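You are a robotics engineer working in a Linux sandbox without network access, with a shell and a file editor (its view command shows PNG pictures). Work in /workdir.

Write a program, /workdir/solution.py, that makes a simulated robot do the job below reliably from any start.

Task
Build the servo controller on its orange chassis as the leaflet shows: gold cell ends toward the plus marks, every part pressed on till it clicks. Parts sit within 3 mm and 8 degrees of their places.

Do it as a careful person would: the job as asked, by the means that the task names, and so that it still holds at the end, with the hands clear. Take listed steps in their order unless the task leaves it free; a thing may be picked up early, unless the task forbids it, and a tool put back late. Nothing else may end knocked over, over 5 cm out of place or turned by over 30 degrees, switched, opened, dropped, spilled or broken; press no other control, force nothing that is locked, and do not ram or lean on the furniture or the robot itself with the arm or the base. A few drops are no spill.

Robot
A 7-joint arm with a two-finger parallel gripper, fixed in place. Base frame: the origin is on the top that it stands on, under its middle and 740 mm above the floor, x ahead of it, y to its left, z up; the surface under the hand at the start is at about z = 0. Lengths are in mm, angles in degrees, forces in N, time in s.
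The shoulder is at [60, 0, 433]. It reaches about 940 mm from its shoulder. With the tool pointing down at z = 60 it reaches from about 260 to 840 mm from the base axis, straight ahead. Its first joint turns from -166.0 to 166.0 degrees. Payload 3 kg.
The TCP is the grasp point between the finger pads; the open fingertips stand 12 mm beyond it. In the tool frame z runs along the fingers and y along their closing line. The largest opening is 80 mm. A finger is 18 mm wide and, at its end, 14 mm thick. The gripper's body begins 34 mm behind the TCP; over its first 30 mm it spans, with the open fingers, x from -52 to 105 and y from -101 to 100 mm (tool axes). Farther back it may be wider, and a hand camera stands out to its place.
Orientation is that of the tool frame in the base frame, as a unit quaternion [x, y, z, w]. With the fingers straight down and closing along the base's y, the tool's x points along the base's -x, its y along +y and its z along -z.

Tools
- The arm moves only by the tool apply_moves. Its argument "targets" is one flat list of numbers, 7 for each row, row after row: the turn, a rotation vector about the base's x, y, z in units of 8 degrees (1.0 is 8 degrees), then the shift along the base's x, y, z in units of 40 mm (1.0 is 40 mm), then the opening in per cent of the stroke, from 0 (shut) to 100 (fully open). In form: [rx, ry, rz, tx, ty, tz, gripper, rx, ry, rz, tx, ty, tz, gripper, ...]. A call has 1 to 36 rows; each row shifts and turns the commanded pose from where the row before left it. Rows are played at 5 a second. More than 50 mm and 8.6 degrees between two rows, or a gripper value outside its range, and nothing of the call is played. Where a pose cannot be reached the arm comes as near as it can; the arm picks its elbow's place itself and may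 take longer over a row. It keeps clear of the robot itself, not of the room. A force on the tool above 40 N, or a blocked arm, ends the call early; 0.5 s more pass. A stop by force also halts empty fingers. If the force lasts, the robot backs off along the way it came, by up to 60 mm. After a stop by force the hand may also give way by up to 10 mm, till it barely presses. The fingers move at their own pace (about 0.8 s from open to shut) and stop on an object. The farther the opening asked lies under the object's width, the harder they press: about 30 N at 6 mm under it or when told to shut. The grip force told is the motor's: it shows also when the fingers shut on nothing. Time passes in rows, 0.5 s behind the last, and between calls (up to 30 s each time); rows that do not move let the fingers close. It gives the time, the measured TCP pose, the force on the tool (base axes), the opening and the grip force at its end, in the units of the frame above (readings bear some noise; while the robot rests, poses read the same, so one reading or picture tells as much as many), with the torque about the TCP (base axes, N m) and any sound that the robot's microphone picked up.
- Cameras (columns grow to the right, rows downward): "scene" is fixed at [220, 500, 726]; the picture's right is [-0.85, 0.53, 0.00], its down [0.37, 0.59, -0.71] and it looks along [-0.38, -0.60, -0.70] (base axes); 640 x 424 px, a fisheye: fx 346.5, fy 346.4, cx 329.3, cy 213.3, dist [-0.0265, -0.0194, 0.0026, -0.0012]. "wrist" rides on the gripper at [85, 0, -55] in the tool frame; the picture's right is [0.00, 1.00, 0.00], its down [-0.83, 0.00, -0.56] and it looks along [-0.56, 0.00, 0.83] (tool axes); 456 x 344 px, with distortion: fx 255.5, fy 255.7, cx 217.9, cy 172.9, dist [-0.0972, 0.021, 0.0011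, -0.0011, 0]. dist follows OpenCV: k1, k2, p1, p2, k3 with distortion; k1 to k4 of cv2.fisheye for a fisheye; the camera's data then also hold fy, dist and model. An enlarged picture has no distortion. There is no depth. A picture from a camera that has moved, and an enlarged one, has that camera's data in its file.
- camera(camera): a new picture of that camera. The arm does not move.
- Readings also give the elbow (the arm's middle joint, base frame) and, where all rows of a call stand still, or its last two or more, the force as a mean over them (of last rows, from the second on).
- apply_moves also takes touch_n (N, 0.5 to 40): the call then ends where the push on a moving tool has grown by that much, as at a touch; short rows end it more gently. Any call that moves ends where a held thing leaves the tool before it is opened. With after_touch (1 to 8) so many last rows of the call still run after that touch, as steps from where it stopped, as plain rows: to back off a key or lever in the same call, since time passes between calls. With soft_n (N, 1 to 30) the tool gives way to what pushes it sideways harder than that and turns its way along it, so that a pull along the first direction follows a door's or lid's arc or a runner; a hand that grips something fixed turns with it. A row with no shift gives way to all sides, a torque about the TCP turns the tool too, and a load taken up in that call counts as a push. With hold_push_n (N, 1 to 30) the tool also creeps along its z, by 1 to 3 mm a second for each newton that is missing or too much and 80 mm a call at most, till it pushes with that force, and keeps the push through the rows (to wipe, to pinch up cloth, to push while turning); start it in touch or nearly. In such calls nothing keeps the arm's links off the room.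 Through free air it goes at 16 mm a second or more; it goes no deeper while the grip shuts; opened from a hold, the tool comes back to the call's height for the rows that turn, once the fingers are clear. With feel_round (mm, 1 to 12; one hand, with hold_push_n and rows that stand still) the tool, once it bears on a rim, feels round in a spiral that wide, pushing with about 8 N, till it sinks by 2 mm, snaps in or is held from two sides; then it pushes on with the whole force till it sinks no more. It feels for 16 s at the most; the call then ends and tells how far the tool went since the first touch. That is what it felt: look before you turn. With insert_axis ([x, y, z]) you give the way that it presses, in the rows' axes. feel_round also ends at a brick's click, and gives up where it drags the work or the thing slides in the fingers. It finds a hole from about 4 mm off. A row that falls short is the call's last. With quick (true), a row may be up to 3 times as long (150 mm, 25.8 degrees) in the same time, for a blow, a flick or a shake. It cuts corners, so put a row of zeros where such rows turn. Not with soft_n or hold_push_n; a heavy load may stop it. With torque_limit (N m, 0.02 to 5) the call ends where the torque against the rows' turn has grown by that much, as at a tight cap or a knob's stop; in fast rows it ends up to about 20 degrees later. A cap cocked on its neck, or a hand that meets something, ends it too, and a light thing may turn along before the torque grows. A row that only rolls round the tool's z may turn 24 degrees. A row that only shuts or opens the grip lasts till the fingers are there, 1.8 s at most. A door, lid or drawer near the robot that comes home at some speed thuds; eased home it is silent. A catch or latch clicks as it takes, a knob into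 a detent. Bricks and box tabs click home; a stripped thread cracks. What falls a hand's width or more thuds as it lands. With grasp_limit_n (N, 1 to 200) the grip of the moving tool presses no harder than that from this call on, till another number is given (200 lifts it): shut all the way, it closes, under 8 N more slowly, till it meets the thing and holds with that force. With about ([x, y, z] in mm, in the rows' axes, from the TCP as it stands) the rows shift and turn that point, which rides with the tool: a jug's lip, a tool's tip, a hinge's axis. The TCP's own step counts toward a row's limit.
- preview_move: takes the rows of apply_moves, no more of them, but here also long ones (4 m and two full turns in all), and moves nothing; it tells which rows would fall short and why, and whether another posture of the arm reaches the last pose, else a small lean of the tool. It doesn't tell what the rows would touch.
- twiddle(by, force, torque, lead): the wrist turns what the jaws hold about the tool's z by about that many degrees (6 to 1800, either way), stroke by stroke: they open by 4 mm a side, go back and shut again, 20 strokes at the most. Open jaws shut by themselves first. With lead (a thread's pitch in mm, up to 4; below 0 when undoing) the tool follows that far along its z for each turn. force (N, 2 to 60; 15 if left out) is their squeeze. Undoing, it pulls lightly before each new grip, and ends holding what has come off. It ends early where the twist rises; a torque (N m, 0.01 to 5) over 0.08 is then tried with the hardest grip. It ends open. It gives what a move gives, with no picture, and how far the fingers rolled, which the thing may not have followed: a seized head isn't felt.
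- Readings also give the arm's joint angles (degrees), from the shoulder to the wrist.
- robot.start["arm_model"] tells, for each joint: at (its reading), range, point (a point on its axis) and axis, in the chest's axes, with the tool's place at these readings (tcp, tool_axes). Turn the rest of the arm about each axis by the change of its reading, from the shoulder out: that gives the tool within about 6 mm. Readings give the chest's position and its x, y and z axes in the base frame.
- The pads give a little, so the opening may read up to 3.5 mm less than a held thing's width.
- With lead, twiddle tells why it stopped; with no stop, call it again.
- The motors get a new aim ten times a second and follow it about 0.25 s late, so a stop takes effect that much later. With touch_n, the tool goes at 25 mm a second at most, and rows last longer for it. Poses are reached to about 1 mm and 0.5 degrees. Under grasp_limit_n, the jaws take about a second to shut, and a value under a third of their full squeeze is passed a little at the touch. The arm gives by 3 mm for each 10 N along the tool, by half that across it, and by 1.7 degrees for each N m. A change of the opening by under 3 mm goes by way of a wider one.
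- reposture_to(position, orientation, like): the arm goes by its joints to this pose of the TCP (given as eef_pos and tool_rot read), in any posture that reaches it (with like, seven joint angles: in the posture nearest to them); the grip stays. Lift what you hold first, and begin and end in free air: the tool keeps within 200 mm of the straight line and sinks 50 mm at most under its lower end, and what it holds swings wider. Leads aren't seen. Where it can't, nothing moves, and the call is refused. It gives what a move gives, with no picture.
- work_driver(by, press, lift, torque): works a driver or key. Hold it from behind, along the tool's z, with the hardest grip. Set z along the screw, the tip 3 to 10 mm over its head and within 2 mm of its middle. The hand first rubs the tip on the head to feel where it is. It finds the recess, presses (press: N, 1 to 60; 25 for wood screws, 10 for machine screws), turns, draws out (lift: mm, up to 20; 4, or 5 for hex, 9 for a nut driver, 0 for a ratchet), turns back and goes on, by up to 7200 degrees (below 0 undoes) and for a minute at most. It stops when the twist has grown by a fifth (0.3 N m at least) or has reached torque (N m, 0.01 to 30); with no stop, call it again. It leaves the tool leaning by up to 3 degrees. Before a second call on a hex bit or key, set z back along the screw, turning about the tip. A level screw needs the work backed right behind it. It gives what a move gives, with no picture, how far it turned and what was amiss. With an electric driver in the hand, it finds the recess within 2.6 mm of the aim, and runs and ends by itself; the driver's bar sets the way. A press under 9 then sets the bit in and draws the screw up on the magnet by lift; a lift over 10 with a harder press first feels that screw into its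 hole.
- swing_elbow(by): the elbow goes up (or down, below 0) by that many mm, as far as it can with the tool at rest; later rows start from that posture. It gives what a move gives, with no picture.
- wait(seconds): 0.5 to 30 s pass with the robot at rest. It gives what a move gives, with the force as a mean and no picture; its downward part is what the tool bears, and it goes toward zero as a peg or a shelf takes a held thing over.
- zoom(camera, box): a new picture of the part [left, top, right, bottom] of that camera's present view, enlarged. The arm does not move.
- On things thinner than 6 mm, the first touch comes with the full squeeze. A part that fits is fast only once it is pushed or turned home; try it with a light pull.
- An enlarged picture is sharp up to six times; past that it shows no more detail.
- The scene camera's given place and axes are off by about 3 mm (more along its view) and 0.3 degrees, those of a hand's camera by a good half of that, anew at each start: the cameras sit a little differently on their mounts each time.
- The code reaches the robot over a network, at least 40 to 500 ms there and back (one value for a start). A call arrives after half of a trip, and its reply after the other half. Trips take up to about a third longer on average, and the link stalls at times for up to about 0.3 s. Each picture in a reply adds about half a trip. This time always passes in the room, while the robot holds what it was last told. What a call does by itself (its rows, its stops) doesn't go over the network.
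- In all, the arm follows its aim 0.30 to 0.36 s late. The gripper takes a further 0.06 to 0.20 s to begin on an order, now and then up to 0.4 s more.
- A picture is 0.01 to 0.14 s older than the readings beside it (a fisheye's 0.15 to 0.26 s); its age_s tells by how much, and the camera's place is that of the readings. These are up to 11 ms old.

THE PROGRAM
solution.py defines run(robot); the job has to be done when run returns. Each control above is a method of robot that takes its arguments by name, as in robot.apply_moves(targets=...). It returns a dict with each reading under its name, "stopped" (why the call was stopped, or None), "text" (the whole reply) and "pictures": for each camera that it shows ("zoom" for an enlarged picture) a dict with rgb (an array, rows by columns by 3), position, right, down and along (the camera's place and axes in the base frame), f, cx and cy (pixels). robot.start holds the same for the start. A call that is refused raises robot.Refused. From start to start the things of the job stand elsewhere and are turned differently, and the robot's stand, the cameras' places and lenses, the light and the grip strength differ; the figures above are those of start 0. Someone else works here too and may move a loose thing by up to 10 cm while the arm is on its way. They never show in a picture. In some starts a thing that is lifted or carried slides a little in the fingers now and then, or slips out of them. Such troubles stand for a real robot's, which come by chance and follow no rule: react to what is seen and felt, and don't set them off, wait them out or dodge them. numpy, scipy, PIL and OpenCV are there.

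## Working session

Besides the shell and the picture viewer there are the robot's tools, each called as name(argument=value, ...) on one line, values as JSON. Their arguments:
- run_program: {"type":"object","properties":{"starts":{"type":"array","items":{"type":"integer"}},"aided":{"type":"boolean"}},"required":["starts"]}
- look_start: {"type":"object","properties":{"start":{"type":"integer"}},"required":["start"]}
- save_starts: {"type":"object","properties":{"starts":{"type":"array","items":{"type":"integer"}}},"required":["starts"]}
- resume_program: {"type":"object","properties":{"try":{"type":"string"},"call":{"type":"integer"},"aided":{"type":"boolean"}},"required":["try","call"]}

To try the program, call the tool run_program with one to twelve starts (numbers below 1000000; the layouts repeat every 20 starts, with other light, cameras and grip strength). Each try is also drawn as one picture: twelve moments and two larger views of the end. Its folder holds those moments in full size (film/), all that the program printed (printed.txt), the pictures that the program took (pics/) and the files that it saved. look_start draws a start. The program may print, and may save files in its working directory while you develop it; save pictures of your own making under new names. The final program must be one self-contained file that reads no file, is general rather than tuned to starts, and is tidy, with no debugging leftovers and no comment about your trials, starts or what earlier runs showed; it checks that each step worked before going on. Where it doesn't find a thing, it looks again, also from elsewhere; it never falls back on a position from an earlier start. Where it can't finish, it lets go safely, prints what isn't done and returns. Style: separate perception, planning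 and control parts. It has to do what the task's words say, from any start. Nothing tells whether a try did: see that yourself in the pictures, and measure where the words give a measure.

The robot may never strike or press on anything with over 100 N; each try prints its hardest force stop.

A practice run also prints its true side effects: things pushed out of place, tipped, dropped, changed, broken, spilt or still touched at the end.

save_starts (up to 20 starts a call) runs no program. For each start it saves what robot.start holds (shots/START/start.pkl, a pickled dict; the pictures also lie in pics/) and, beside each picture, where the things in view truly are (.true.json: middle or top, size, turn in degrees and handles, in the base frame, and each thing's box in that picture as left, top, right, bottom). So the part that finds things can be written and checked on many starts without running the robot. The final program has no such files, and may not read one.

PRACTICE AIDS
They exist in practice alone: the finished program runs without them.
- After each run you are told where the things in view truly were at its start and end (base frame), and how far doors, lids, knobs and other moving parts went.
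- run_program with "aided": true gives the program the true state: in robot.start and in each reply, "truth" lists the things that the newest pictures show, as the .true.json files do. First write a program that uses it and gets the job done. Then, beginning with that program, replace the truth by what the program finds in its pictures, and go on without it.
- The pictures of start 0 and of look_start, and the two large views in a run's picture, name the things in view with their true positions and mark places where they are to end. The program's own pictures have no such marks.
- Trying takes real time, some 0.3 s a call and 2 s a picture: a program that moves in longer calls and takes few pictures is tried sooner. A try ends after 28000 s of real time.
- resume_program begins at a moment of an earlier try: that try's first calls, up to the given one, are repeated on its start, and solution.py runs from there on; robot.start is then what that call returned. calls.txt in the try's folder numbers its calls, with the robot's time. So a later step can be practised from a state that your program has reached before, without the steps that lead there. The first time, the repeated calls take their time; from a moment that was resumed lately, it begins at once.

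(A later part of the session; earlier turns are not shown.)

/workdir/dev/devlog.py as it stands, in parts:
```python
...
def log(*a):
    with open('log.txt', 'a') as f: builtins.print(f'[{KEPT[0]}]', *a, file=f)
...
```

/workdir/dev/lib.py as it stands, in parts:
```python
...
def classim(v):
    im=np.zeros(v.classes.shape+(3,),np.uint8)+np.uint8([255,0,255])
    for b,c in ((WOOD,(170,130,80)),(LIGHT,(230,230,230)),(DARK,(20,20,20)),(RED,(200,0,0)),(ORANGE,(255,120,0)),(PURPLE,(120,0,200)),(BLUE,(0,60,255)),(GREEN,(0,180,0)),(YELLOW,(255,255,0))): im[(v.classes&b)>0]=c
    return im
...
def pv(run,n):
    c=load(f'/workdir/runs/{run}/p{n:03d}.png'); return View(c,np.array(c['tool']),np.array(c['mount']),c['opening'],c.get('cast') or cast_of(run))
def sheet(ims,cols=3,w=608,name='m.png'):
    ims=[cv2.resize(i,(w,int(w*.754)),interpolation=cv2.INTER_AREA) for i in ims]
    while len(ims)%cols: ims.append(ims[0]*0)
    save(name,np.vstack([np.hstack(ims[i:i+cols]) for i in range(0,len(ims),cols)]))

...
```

```bash
cd /workdir; cat > dbrief.sh <<'E'
#!/bin/bash
for r in "$@"; do echo "#### $r"; grep -v -E '\]  hover 0\.[7-9]|\]   z .* 0\.[6-9][0-9]?$|\]  seat |plus|REFUSED|\] DEV|call [0-9]+ (None stopped in row [0-9]+: the force on the tool changed|snap )|\]   in  |force before|\]   press .* 1$|\]   shut.* 0\.[6-9][0-9]? |found .* 0\.[7-9][0-9]? |^  |   hold|\] chassis|  seek |on purpose|has slipped|Could not look|  touch|short' runs/$r/log.txt | sed 's/PRINT //; s/  */ /g; s/Trouble with the [a-z ]*: /! /' | cut -c1-${W:-150} | head -${N:-200}; done
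E
chmod +x dbrief.sh; ./dbrief.sh 039_start52
```

```text
#### 039_start52
[62] == main board cpu 10 call 95
[68] DROP main board low [ 2.6 25.2 53.3]
[69] TRUTH [('main board', array([ 2.2, 24.9, 52.1]), 2)]
[78] inspect 0.65 [ 316.4 -101.1 51.4] tilt 3 T[-3.4 -2.9 0.6] yaw -0.1 tilt 2 cpu 24
[84] == display module cpu 26 call 189
[86] hover 0.69 10 43 [ 1. 26. 12. 154. -78. 6. -8.] T[-0.3 0.1 0.6] yaw -0.1 tilt 0
[90] DROP display module low [-58.6 25.4 73. ]
[91] TRUTH [('display module', array([-69.2, 15.6, 48.1]), 0)]
[100] inspect 0.8 [357.4 -47.2 47.7] tilt 1 T[-0.4 0.2 0.3] yaw -0.9 tilt 0 cpu 36
[106] == driver module cpu 37 call 270
[112] DROP driver module high [-31.3 24.4 143.5]
[113] TRUTH [('driver module', array([ 4.1, 124.6, 9.1]), 105)]
[125] inspect 0.0 [290.2 -61.5 -1.7] tilt 85 T[ 91.8 -114.5 10.7] yaw 25.7 tilt 105 cpu 47
[134] inspect 0.25 [285.7 -51.4 32.9] tilt 91 T[ 96.3 -124.6 -23.9] yaw -24.0 tilt 105 cpu 55
[143] inspect 0.13 [274.2 -34.7 11.3] tilt 86 T[ 107.8 -141.3 -2.3] yaw 21.2 tilt 105 cpu 62
[152] inspect 0.19 [293.9 -40.6 50.3] tilt 101 T[ 88.1 -135.4 -41.3] yaw -31.0 tilt 105 cpu 69
[161] inspect 0.3 [283.8 -53.4 13.7] tilt 93 T[ 98.2 -122.6 -4.7] yaw -32.5 tilt 105 cpu 76
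[170] inspect 0.0 [329.2 -16.4 -2.2] tilt 110 T[ 52.8 -159.6 11.2] yaw 58.6 tilt 105 cpu 83
[179] inspect 0.21 [ 205.5 -111.5 14.7] tilt 16 T[176.5 -64.5 -5.7] yaw -74.5 tilt 105 cpu 92
[188] inspect 0.19 [ 242.5 -117.6 30.8] tilt 143 T[139.5 -58.4 -21.8] yaw 5.4 tilt 105 cpu 99
[196] inspect 0.24 [ 208.2 -113. 59.3] tilt 86 T[173.8 -63. -50.3] yaw -82.5 tilt 105 cpu 105
[205] inspect 0.41 [ 298.9 -139.8 25.2] tilt 30 T[ 83.1 -36.2 -16.2] yaw 1.9 tilt 105 cpu 113
[214] inspect 0.45 [343.6 -96.7 25. ] tilt 19 T[ 38.4 -79.3 -16. ] yaw 12.4 tilt 105 cpu 120
[223] inspect 0.24 [282.1 -93.3 38.2] tilt 70 T[ 99.9 -82.7 -29.2] yaw -45.6 tilt 105 cpu 128
[232] inspect 0.29 [257.9 -75.7 71.4] tilt 46 T[ 124.1 -100.3 -62.4] yaw -76.0 tilt 105 cpu 135
[240] inspect 0.23 [267.9 -59.6 62. ] tilt 97 T[ 114.1 -116.4 -53. ] yaw -89.0 tilt 105 cpu 142
[248] inspect 0.32 [ 331.8 -112.2 26. ] tilt 4 T[ 50.2 -63.8 -17. ] yaw 11.4 tilt 105 cpu 150
[256] inspect 0.86 [ 382.4 -175.6 8.9] tilt 105 T[-0.4 -0.4 0.1] yaw -0.0 tilt 105 cpu 156
[262] park at [ 316.4 -285.6] lean 2
[271] inspect 0.0 [256.1 -85.1 -1.4] tilt 89 T[ 53.9 -193.9 10.4] yaw 75.1 tilt 105 cpu 172
[280] inspect 0.23 [ 241.9 -135.7 40.6] tilt 105 T[ 68.1 -143.3 -31.6] yaw 74.4 tilt 105 cpu 179
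[289] inspect 0.26 [ 253.9 -102.3 14.4] tilt 124 T[ 56.1 -176.7 -5.4] yaw -68.4 tilt 105 cpu 186
[298] inspect 0.0 [285.6 -53.7 -4.4] tilt 111 T[ 24.4 -225.3 13.4] yaw 44.9 tilt 105 cpu 194
[307] inspect 0.33 [261.5 -89.8 13.8] tilt 89 T[ 48.5 -189.2 -4.8] yaw -77.4 tilt 105 cpu 202
[316] inspect 0.23 [ 217.2 -148. 64.8] tilt 49 T[ 92.8 -131. -55.8] yaw -50.3 tilt 105 cpu 209
[325] inspect 0.19 [339. -22.9 33.2] tilt 120 T[ -29. -256.1 -24.2] yaw -86.7 tilt 105 cpu 217
[334] inspect 0.28 [282.4 -53.5 19.4] tilt 90 T[ 27.6 -225.5 -10.4] yaw -50.3 tilt 105 cpu 226
[343] inspect 0.0 [339.6 -8.6 -5.2] tilt 106 T[ -29.6 -270.4 14.2] yaw -12.9 tilt 105 cpu 233
[352] inspect 0.35 [ 375.3 -105.1 45.5] tilt 73 T[ -65.3 -173.9 -36.5] yaw 23.6 tilt 105 cpu 241
[361] inspect 0.48 [ 295.5 -147. 25.2] tilt 2 T[ 14.5 -132. -16.2] yaw 11.9 tilt 105 cpu 248
[369] inspect 0.34 [259.8 -76.7 36.1] tilt 68 T[ 50.2 -202.3 -27.1] yaw 10.9 tilt 105 cpu 255
[378] inspect 0.25 [ 233.8 -134.8 73.4] tilt 65 T[ 76.2 -144.2 -64.4] yaw -55.8 tilt 105 cpu 263
[387] inspect 0.18 [337.7 -18.4 36.2] tilt 140 T[ -27.7 -260.6 -27.2] yaw -51.1 tilt 105 cpu 272
[396] inspect 0.36 [ 340.4 -130.3 45.9] tilt 65 T[ -30.4 -148.7 -36.9] yaw -78.5 tilt 105 cpu 280
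[405] inspect 0.86 [ 309.6 -279. 9. ] tilt 105 T[0.4 0. 0. ] yaw 1.1 tilt 105 cpu 287
[411] park at [ -52. -376.] lean 59
[421] inspect 0.49 [ -59. -373.5 -5.2] tilt 66 T[ 5. 1.5 16.2] yaw -6.8 tilt 0 cpu 298
[431] inspect 0.24 [285.6 -49.6 57.3] tilt 87 T[-339.6 -322.4 -46.3] yaw -69.0 tilt 0 cpu 308
[440] inspect 0.27 [323.7 16. 58.8] tilt 52 T[-377.7 -388. -47.8] yaw 87.0 tilt 0 cpu 316
[449] inspect 0.0 [344. -23.4 -4.8] tilt 60 T[-398. -348.6 15.8] yaw -29.1 tilt 0 cpu 324
[458] inspect 0.26 [329.2 -4.1 27.3] tilt 163 T[-383.2 -367.9 -16.3] yaw 78.0 tilt 0 cpu 333
[468] inspect 0.21 [352.7 -40.5 29. ] tilt 40 T[-406.7 -331.5 -18. ] yaw 74.4 tilt 0 cpu 341
[479] inspect 0.09 [ 167.3 -371.6 68.3] tilt 16 T[-221.3 -0.4 -57.3] yaw 5.2 tilt 0 cpu 351
[490] inspect 0.56 [345. -70.2 39.7] tilt 88 T[-399. -301.8 -28.7] yaw -8.5 tilt 0 cpu 360
[498] inspect 0.47 [346.4 -71.8 37.3] tilt 88 T[-400.4 -300.2 -26.3] yaw -16.8 tilt 0 cpu 367
[506] inspect 0.44 [ 165.3 -159.9 77.5] tilt 68 T[-219.3 -212.1 -66.5] yaw -10.7 tilt 0 cpu 373
[514] inspect 0.39 [701.2 178.8 0.4] tilt 3 T[-755.2 -550.8 10.6] yaw -45.3 tilt 0 cpu 379
[516] hover 0.35 85 50 [ 39. 47. -63. 164. 110. 81. 9.] T[-399. -301.8 -28.7] yaw -8.5 tilt 0
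[516] The driver module is not where it was.
[528] inspect 0.21 [328.3 -13.8 10.1] tilt 91 T[-382.3 -358.2 0.9] yaw 71.6 tilt 0 cpu 389
[537] inspect 0.29 [284.8 -51.9 24.1] tilt 105 T[-338.8 -320.1 -13.1] yaw -17.9 tilt 0 cpu 397
[546] inspect 0.09 [278.9 -29.2 12.1] tilt 141 T[-332.9 -342.8 -1.1] yaw -27.3 tilt 0 cpu 405
[555] inspect 0.18 [343.1 -19.7 41.3] tilt 93 T[-397.1 -352.3 -30.3] yaw -35.7 tilt 0 cpu 412
[564] inspect 0.34 [399.3 -79.7 56. ] tilt 55 T[-453.3 -292.3 -45. ] yaw -55.1 tilt 0 cpu 420
[573] inspect 0.2 [355.4 -41.2 30.9] tilt 65 T[-409.4 -330.8 -19.9] yaw 81.8 tilt 0 cpu 428
[583] inspect 0.38 [ 190.1 -146.8 68.2] tilt 86 T[-244.1 -225.2 -57.2] yaw -37.4 tilt 0 cpu 436
[591] inspect 0.19 [271.6 -86.9 41.5] tilt 44 T[-325.6 -285.1 -30.5] yaw 73.3 tilt 0 cpu 444
[600] inspect 0.39 [342.6 -73.9 62.7] tilt 86 T[-396.6 -298.1 -51.7] yaw 65.1 tilt 0 cpu 452
[609] inspect 0.32 [334.4 -80.6 42.3] tilt 4 T[-388.4 -291.4 -31.3] yaw 72.1 tilt 0 cpu 460
[618] inspect 0.23 [279.7 -80.9 40.6] tilt 116 T[-333.7 -291.1 -29.6] yaw 21.2 tilt 0 cpu 467
[627] inspect 0.22 [260.1 -85.2 20.5] tilt 89 T[-314.1 -286.8 -9.5] yaw 67.3 tilt 0 cpu 475
[635] inspect 0.24 [281.8 -57.8 27.7] tilt 77 T[-335.8 -314.2 -16.7] yaw -19.7 tilt 0 cpu 482
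[643] inspect 0.23 [277.8 -67.7 57.6] tilt 96 T[-331.8 -304.3 -46.6] yaw -72.1 tilt 0 cpu 489
[643] ! it was not found.
[652] inspect 0.0 [334.7 -5.6 1.6] tilt 78 T[-388.7 -366.4 9.4] yaw 80.6 tilt 0 cpu 497
[663] inspect 0.18 [343.1 -29.7 32.2] tilt 105 T[-397.1 -342.3 -21.2] yaw 35.5 tilt 0 cpu 505
[672] inspect 0.17 [330. -2.9 29.3] tilt 81 T[-384. -369.1 -18.3] yaw -32.1 tilt 0 cpu 514
[681] inspect 0.25 [282.5 -57.6 11.1] tilt 97 T[-336.5 -314.4 -0.1] yaw -51.0 tilt 0 cpu 521
[690] inspect 0.27 [254.3 -59.4 63.7] tilt 51 T[-308.3 -312.6 -52.7] yaw 24.8 tilt 0 cpu 530
[700] inspect 0.0 [377.9 -74.4 -5.2] tilt 78 T[-431.9 -297.6 16.2] yaw -26.6 tilt 0 cpu 537
[709] inspect 0.43 [352. -75.7 52.3] tilt 101 T[-406. -296.3 -41.3] yaw -19.8 tilt 0 cpu 545
[718] inspect 0.47 [344.2 -73.5 27.8] tilt 3 T[-398.2 -298.5 -16.8] yaw -84.0 tilt 0 cpu 552
[726] inspect 0.4 [ 325.5 -116.5 20.8] tilt 72 T[-379.5 -255.5 -9.8] yaw 71.3 tilt 0 cpu 559
[735] inspect 0.13 [383.6 -42.4 10.4] tilt 144 T[-437.6 -329.6 0.6] yaw -21.3 tilt 0 cpu 565
[744] inspect 0.32 [333.9 -81.1 42.6] tilt 9 T[-387.9 -290.9 -31.6] yaw 72.2 tilt 0 cpu 573
[753] inspect 0.47 [347.6 -92.2 22.5] tilt 93 T[-401.6 -279.8 -11.5] yaw 71.5 tilt 0 cpu 580
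[762] inspect 0.27 [259.9 -54.9 65.5] tilt 64 T[-313.9 -317.1 -54.5] yaw 73.2 tilt 0 cpu 587
[770] inspect 0.59 [348.8 -73.2 34.4] tilt 90 T[-402.8 -298.8 -23.4] yaw -18.4 tilt 0 cpu 593
[778] inspect 0.38 [ 190.2 -127.4 76.1] tilt 48 T[-244.2 -244.6 -65.1] yaw 74.7 tilt 0 cpu 600
[786] inspect 0.83 [ -54. -372.4 10.8] tilt 0 T[0. 0.4 0.2] yaw 0.4 tilt 0 cpu 606
[792] == relay cpu 608 call 1738
[798] DROP relay high [-97. 62.8 121.6]
[799] TRUTH [('relay', array([-131.1, 205.7, 8.1]), 90)]
[808] inspect 0.89 [ 534.9 -138.5 7.7] tilt 87 T[0.1 0.5 0.3] yaw -13.6 tilt 90 cpu 616
[814] call 1798 None the held thing left the tool; the commanded pose is now the measured one [ 0. -1.1 0.6]
[814] ! the arm was stopped: the held thing left the tool; the commanded pose is now the measured one.
[815] TRUTH [('relay', array([-87.1, 126.6, 10.1]), 90)]
[824] inspect 0.88 [ 448.1 -112.5 9.8] tilt 90 T[-0.1 -0.5 0.2] yaw -0.1 tilt 90 cpu 634
[830] park at [462.1 155. ] lean 0
[839] inspect 0.9 [451.9 152.1 9.8] tilt 89 T[ 0.1 -0.1 0.2] yaw 1.1 tilt 90 cpu 653
[845] park at [428. 152.] lean 56
[854] inspect 0.95 [430. 151.3 11.4] tilt 0 T[ 0. -0.3 -0.4] yaw -0.5 tilt 0 cpu 662
[860] == fuse cpu 664 call 1944
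[866] DROP fuse high [ 19.1 24. 141. ]
[867] TRUTH [('fuse', array([ 12.5, 155.8, 5.1]), 90)]
[876] inspect 0.88 [ 397.9 -204.1 4.5] tilt 87 T[0.1 0.1 0.5] yaw -28.0 tilt 90 cpu 673
[882] park at [527.1 17. ] lean 0
[891] inspect 0.84 [524.5 7.4 4.4] tilt 87 T[-0.5 -0.4 0.6] yaw -1.9 tilt 90 cpu 690
[897] park at [524. 8.] lean 50
[906] inspect 0.9 [523.4 7.1 10.3] tilt 0 T[-0.4 -0.1 -0.3] yaw -0.1 tilt 0 cpu 705
[908] hover 0.58 20 35 [-59. 49. 50. 133. -76. 36. -50.] T[-0.4 -0.1 0.6] yaw -0.1 tilt 0
[912] == terminal block cpu 709 call 2130
[918] park at [524. 8.] lean 14
[924] DROP terminal block high [ 39.6 27.2 144.7]
[925] TRUTH [('terminal block', array([ 29.1, -13.2, 40.1]), 57)]
[934] inspect 0.8 [266.7 -96. 40.4] tilt 56 T[ 0.3 0. -0.4] yaw -0.9 tilt 57 cpu 723
[940] park at [428. 152.] lean 33
[949] inspect 0.9 [428.6 152.2 10.7] tilt 0 T[ 0.4 -0.2 -0.7] yaw -0.4 tilt 0 cpu 746
[955] == buzzer cpu 748 call 2313
[961] DROP buzzer high [-70.2 42.4 121.1]
[962] TRUTH [('buzzer', array([-87.2, 144.9, 8.1]), 90)]
[971] inspect 0.87 [ 461. -126. 8.] tilt 92 T[ 0. -0. -0.] yaw -0.0 tilt 90 cpu 756
[977] call 2375 None the held thing left the tool; the commanded pose is now the measured one [-0.5 0.3 0.7]
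[977] ! the arm was stopped: the held thing left the tool; the commanded pose is now the measured one.
[978] TRUTH []
[987] inspect 0.49 [614.4 204.8 27.4] tilt 82 T[ 77.6 -75.8 -19.4] yaw 0.0 tilt 90 cpu 768
[1000] inspect 0.82 [691.7 129.6 7.7] tilt 92 T[ 0.3 -0.6 0.3] yaw 0.0 tilt 90 cpu 775
[1006] park at [436.7 125.5] lean 0
[1015] inspect 0.84 [427.6 128. 7.8] tilt 92 T[ 0.4 -0. 0.2] yaw -0.0 tilt 90 cpu 786
[1021] park at [428. 128.] lean 50
[1030] inspect 0.94 [428.9 129. 9.8] tilt 1 T[ 0.1 0. -0.8] yaw -0.0 tilt 0 cpu 795
[1036] == first cell cpu 798 call 2548
[1042] park at [-100. -328.1] lean 36
[1048] DROP first cell high [-83.1 -50.9 125.6]
[1049] TRUTH []
[1060] inspect 0.79 [-67.7 -96.4 9.5] tilt 117 T[ 0.7 0.4 -0.5] yaw -0.0 tilt 136 cpu 813
[1060] ! there is no room to take it.
[1060] ! there is no room to take it.
[1060] ! there is no room to take it.
[1060] ! there is no room to take it.
[1060] ! there is no room to take it.
[1060] ! there is no room to take it.
[1060] GAVE UP the first cell would not go on
[1061] TRUTH []
[1061] == second cell cpu 927 call 2639
[1067] park at [-123.9 -304.1] lean 32
[1073] call 2685 thud None [-0.2 -0.7 -0.5]
[1073] DROP second cell high [ -8.8 95. 120.9]
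[1074] TRUTH [('lithium cell', array([ -5.1, 111.2, 9.1]), 29)]
[1083] inspect 0.95 [ 379.9 -159.3 9.4] tilt 66 T[-0.9 -0.7 -0.4] yaw 0.4 tilt 29 cpu 947
[1089] == hood cpu 950 call 2759
[1095] call 2777 None the held thing left the tool; the commanded pose is now the measured one [0.3 0.2 0.6]
[1095] ! the arm was stopped: the held thing left the tool; the commanded pose is now the measured one.
[1096] TRUTH []
[1105] inspect 0.95 [ 149.5 -423.9 30. ] tilt 0 T[ 0.5 -0.1 -1. ] yaw -0.3 tilt 0 cpu 961
[1111] DROP hood high [-120.6 -56.3 152.4]
[1112] TRUTH [('controller hood', array([-139.8, -60.9, 46.1]), 11)]
[1121] inspect 0.43 [265. -11.8 16.4] tilt 62 T[88. 68.8 29.6] yaw -117.6 tilt 11 cpu 980
[1130] inspect 0.92 [352.4 56.9 47.2] tilt 11 T[ 0.6 0.1 -1.2] yaw -0.1 tilt 11 cpu 995
[1134] ! the fingers met something.
[1138] ! the fingers met something.
[1142] ! the fingers met something.
[1146] ! the fingers met something.
[1150] ! the fingers met something.
[1154] ! the fingers met something.
[1154] GAVE UP the hood would not go on
[1155] TRUTH []
[1155] == knob cpu 1023 call 2945
[1161] DROP knob low [69.6 23.1 94.5]
[1161] call 2969 pop None [ 0.5 -0.2 1.5]
[1162] TRUTH [('controller hood', array([-137.7, -61.6, 47.1]), 12), ('knob', array([66.5, 24.3, 75.1]), 0)]
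[1171] inspect 0.55 [318.8 -69.1 28.6] tilt 91 T[-51.8 -79.9 46.4] yaw -0.0 tilt 0 cpu 1032
[1180] inspect 0.39 [ 299.7 -146.1 35. ] tilt 176 T[-32.7 -2.9 40. ] yaw 0.0 tilt 0 cpu 1039
[1189] inspect 0.51 [580.1 298.3 25.2] tilt 89 T[-313.1 -447.3 49.8] yaw -0.0 tilt 0 cpu 1046
[1198] inspect 0.59 [318.9 -66.5 24.5] tilt 164 T[-51.9 -82.5 50.5] yaw 0.0 tilt 0 cpu 1053
[1207] inspect 0.52 [346.5 -97.8 27.4] tilt 143 T[-79.5 -51.2 47.6] yaw -0.0 tilt 0 cpu 1059
[1216] inspect 0.87 [ 267.1 -149.3 75. ] tilt 0 T[-0.1 0.3 -0. ] yaw 0.0 tilt 0 cpu 1065
[1222] ! another part has popped off.
[1222] park at [ 284. -304.] lean 0
[1222] press main board [-0.5 -0.2 -7.2] [-0. -0. 0.2] 0
[1222] press display module [ 0.6 -0. -7.3] [ 0.1 0.1 -0.2] 0
[1222] press driver module [ 0.1 0.7 -8. ] [ 0.1 0.2 -0.2] 0
[1222] press relay [-0.2 0.2 -7.4] [-0.1 -0.1 -0. ] 0
[1222] press fuse [-1.2 0.2 -8. ] [-0. 0.2 0.4] 0
[1222] press terminal block [ 0.6 -0.3 -7.7] [ 0.2 0.1 -0.1] 0
[1222] press buzzer [0.3 0.4 1.1] [ 0. 1. 16.2] 0
[1222] press second cell [-0.3 0.1 -0.6] [-1.9 -1.3 15.5] 0
[1224] hover 0.46 15 33 [-28. 28. -13. 149. 61. 7. -26.] T[-1. 1. 43.6] yaw -0.0 tilt 17
[1224] The knob is not where it was.
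[1233] inspect 0.54 [ 281.2 -298.8 36.3] tilt 161 T[ 1.8 -4.2 15.7] yaw 0.0 tilt 17 cpu 1077
[1242] inspect 0.43 [ 262.9 -230.9 30.9] tilt 119 T[ 20.1 -72.1 21.1] yaw -0.0 tilt 17 cpu 1083
[1251] inspect 0.47 [ 280.8 -303.3 50.3] tilt 140 T[2.2 0.3 1.7] yaw 0.0 tilt 17 cpu 1089
[1260] inspect 0.45 [ 258.9 -181.3 34.7] tilt 95 T[ 24.1 -121.7 17.3] yaw 0.0 tilt 17 cpu 1095
[1269] inspect 0.52 [ 260.6 -177.9 65.3] tilt 135 T[ 22.4 -125.1 -13.3] yaw -0.0 tilt 17 cpu 1101
[1278] inspect 0.4 [ 268.8 -240.4 23.5] tilt 89 T[ 14.2 -62.6 28.5] yaw 0.0 tilt 17 cpu 1107
[1287] inspect 0.4 [ 270.1 -241.3 25.1] tilt 118 T[ 12.9 -61.7 26.9] yaw -0.0 tilt 17 cpu 1112
[1299] inspect 0.49 [ 261.5 -171.2 60.9] tilt 86 T[ 21.5 -131.8 -8.9] yaw 0.0 tilt 17 cpu 1119
[1308] inspect 0.45 [ 280.4 -295.6 22.4] tilt 169 T[ 2.6 -7.4 29.6] yaw -0.0 tilt 17 cpu 1125
[1317] inspect 0.64 [614.9 207.5 15.7] tilt 91 T[-331.9 -510.5 36.3] yaw 0.0 tilt 17 cpu 1130
[1325] inspect 0.61 [ 283. -298.8 35.9] tilt 164 T[-0. -4.2 16.1] yaw 0.0 tilt 17 cpu 1135
```

```bash
cd /workdir/dev; export OMP_NUM_THREADS=1; export PYTHONPATH=.:$PYTHONPATH; grep -n -A12 '^\[1130\]  *inspect' ../runs/039_start52/log.txt | cut -c1-200; grep -E '^\[(114|11[5-9]|26[3-5]|41[2-4])\].*seek' ../runs/039_start52/log.txt | cut -c1-230; cat > t34.py <<'E'
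from lib import *
r='039_start52'
sheet([pv(r,n).rgb for n in (1124,1128,1131,1133,114,115,412,413,415)],3)
E
python t34.py
```

```text
535:[1130]   inspect 0.92 [352.4  56.9  47.2] tilt 11 T[ 0.6  0.1 -1.2] yaw -0.1 tilt 11 cpu 995
536-[1132]  hover 0.89 71 69 [  41.   24.  -39.  148. -131.  -19.    2.] T[ 0.6  0.1 -0.3] yaw -0.1 tilt 11
537-[1134]   z [-0.1  0.   0. ] 0.81
538-[1134]     call 2874 None stopped in row 4: the force on the tool changed by as much as was asked; the commanded pose now lies [0.5 1.1 1.8]
539-[1134] PRINT Trouble with the hood: the fingers met something.
540-[1136]  hover 0.88 56 67 [  39.   24.  -38.  147. -132.  -20.    2.] T[-0.4  0.1 -0.3] yaw 0.0 tilt 11
541-[1138]   z [0.1 0.1 0.3] 0.82
542-[1138]     call 2887 None stopped in row 4: the force on the tool changed by as much as was asked; the commanded pose now lies [0.6 0.5 1.9]
543-[1138] PRINT Trouble with the hood: the fingers met something.
544-[1140]  hover 0.88 55 68 [  40.   25.  -39.  148. -128.  -20.   -2.] T[-0.2  0.2 -0.3] yaw 0.0 tilt 11
545-[1142]   z [0.1 0.  0.1] 0.81
546-[1142]     call 2900 None stopped in row 4: the force on the tool changed by as much as was asked; the commanded pose now lies [-0.5  0.4  2.6]
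547-[1142] PRINT Trouble with the hood: the fingers met something.
[114]   seek driver module [(0.39, array([ 382., -177.,   10.])), (0.26, array([286., -56.,  41.])), (0.14, array([ 219., -129.,   43.]))]
[115]   seek driver module [(0.39, array([ 382., -177.,   10.])), (0.36, array([280., -57.,  32.])), (0.34, array([ 380., -173.,   10.]))]
[116]   seek driver module [(0.39, array([ 382., -177.,   10.])), (0.36, array([280., -57.,  32.])), (0.34, array([ 380., -173.,   10.]))]
[117]   seek driver module [(0.92, array([320., -40.,  25.])), (0.91, array([296., -16.,  25.])), (0.89, array([313.,  -2.,  38.]))]
[263]   seek driver module [(0.79, array([ 253., -106.,   26.])), (0.75, array([283., -78.,  26.])), (0.74, array([232., -80.,  26.]))]
[412]   seek driver module [(0.55, array([ -51., -376.,   10.])), (-0.15, array([ 116., -166.,   10.]))]
[413]   seek driver module [(0.55, array([ -51., -376.,   10.])), (0.44, array([ -46., -368.,   10.])), (0.25, array([-276., -109.,   10.]))]Traceback (most recent call last):
  File "/workdir/dev/t34.py", line 3, in <module>
    sheet([pv(r,n).rgb for n in (1124,1128,1131,1133,114,115,412,413,415)],3)
           ~~^^^^^
  File "/workdir/dev/lib.py", line 59, in pv
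    c=load(f'/workdir/runs/{run}/p{n:03d}.png'); return View(c,np.array(c['tool']),np.array(c['mount']),c['opening'],c.get('cast') or cast_of(run))
                                                                                                                     ^^^^^^^^^^^^^^^^^^^^^^^^^^^^^
ValueError: The truth value of an array with more than one element is ambiguous. Use a.any() or a.all()
```

View /workdir/dev/m.png

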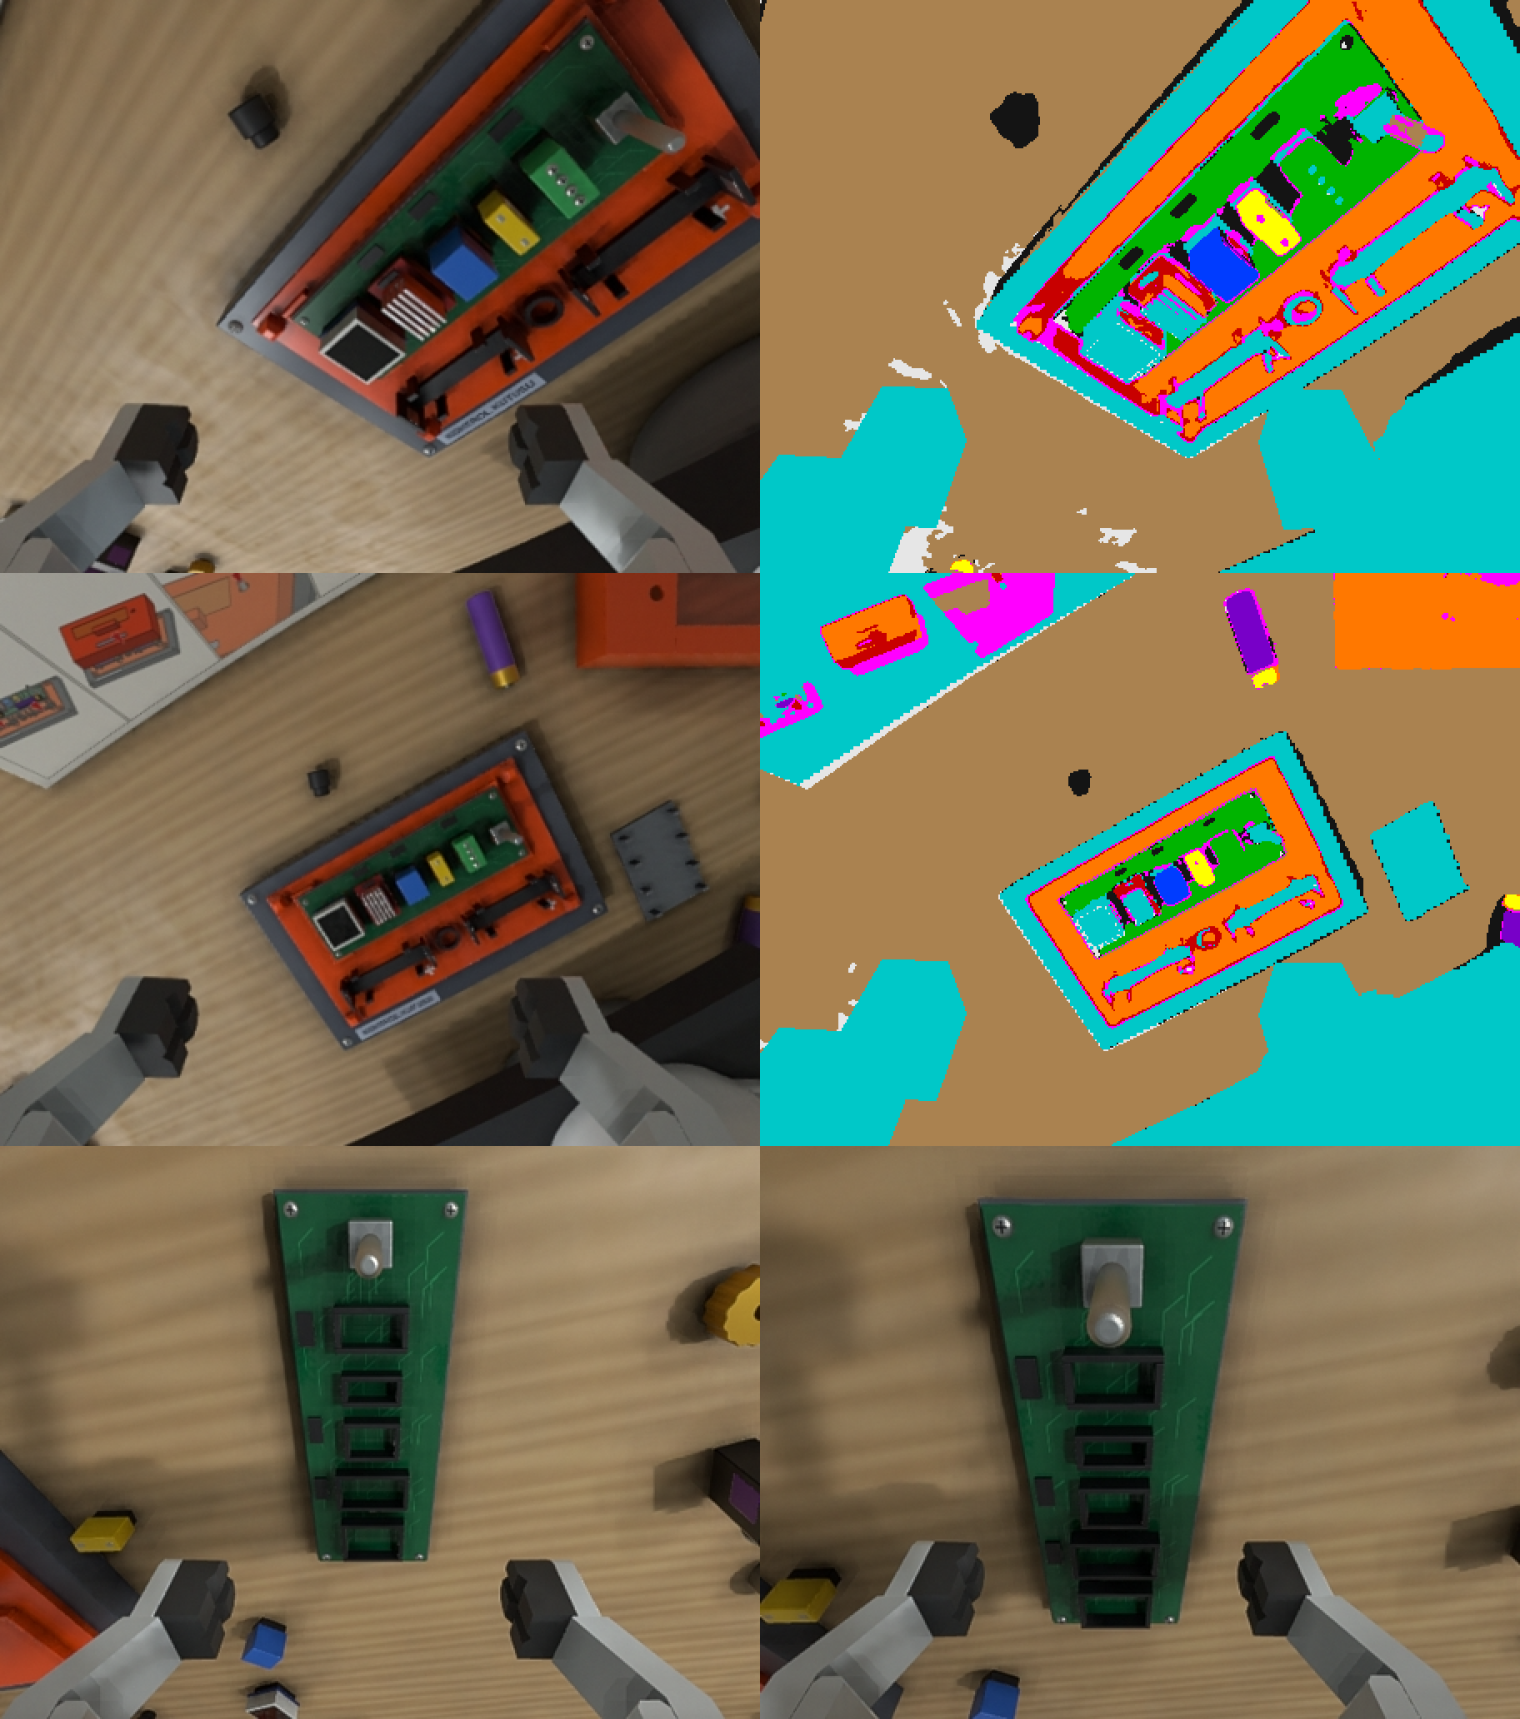

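```bash
cd /workdir/dev; export OMP_NUM_THREADS=1; export PYTHONPATH=.:$PYTHONPATH; sed -i "s/c.get('cast') or cast_of(run)/c['cast'] if 'cast' in c else cast_of(run)/" lib.py; cat > t34.py <<'E'
from lib import *
r='039_start52'
sheet([pv(r,n).rgb for n in (1128,1133,256,117,415,421)]+[classim(pv(r,n)) for n in (117,415,256)],3,w=500)
E
python t34.py
```

```text
(no output)
```

View /workdir/dev/m.png

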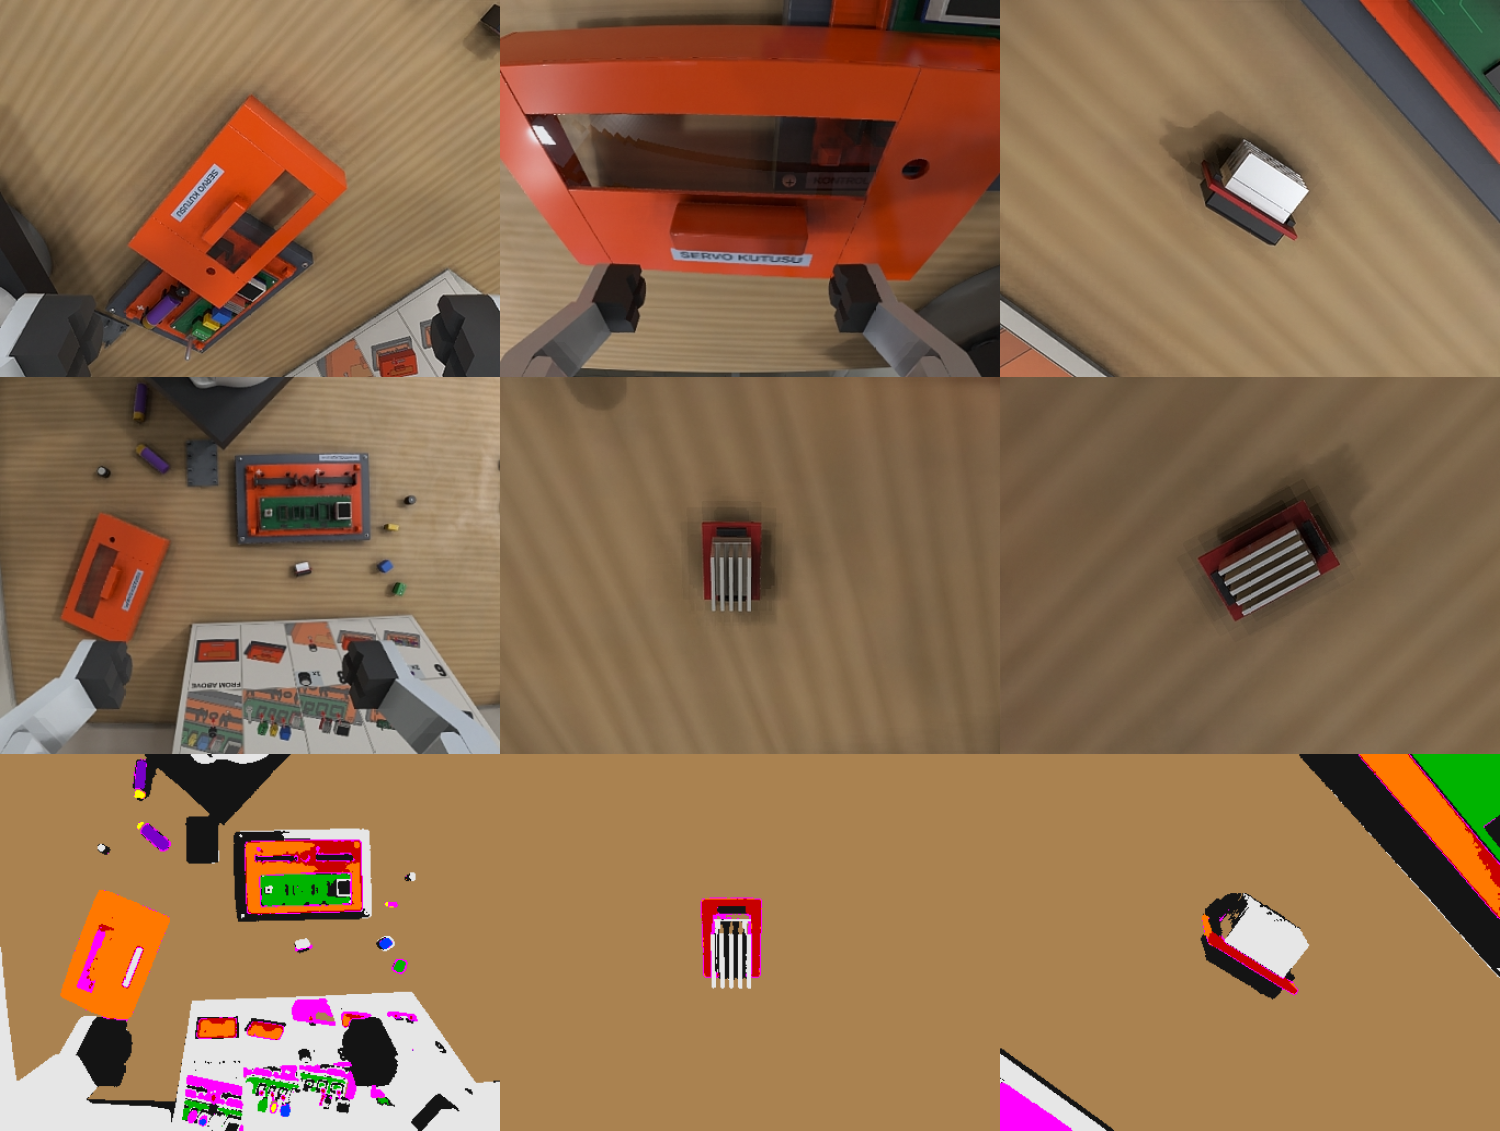

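```bash
cd /workdir; ls; wc -l src/*.py; cat build.sh; ls runs | tail -5
```

```text
__pycache__
brief.sh
build.sh
dbrief.sh
dev
m_scene.png
pics
res.sh
runs
shots
solution.py
src
src_bak1
src_bak2
src_bak3
src_bak4
src_bak5
start0
   161 src/a_geometry.py
    92 src/b_kit.py
   130 src/b_shapes.py
   206 src/c_search.py
   205 src/c_vision.py
   135 src/c_world.py
   186 src/d_arm.py
   326 src/e_plan.py
   120 src/f_control.py
   411 src/g_job.py
  1972 total
#!/bin/bash
cd /workdir/src
F="a_geometry.py b_shapes.py b_kit.py c_vision.py c_search.py c_world.py d_arm.py e_plan.py f_control.py g_job.py"
if [ "$1" = final ]; then cat $F | grep -v '# DEV$' | sed 's/  # FINAL$//' > ../solution.py; else cat $F ../dev/devlog.py $1 | grep -v '# FINAL$' > ../solution.py; fi
python -m py_compile ../solution.py
035_start51
036_start49
037_start48
038_start52
039_start52
```

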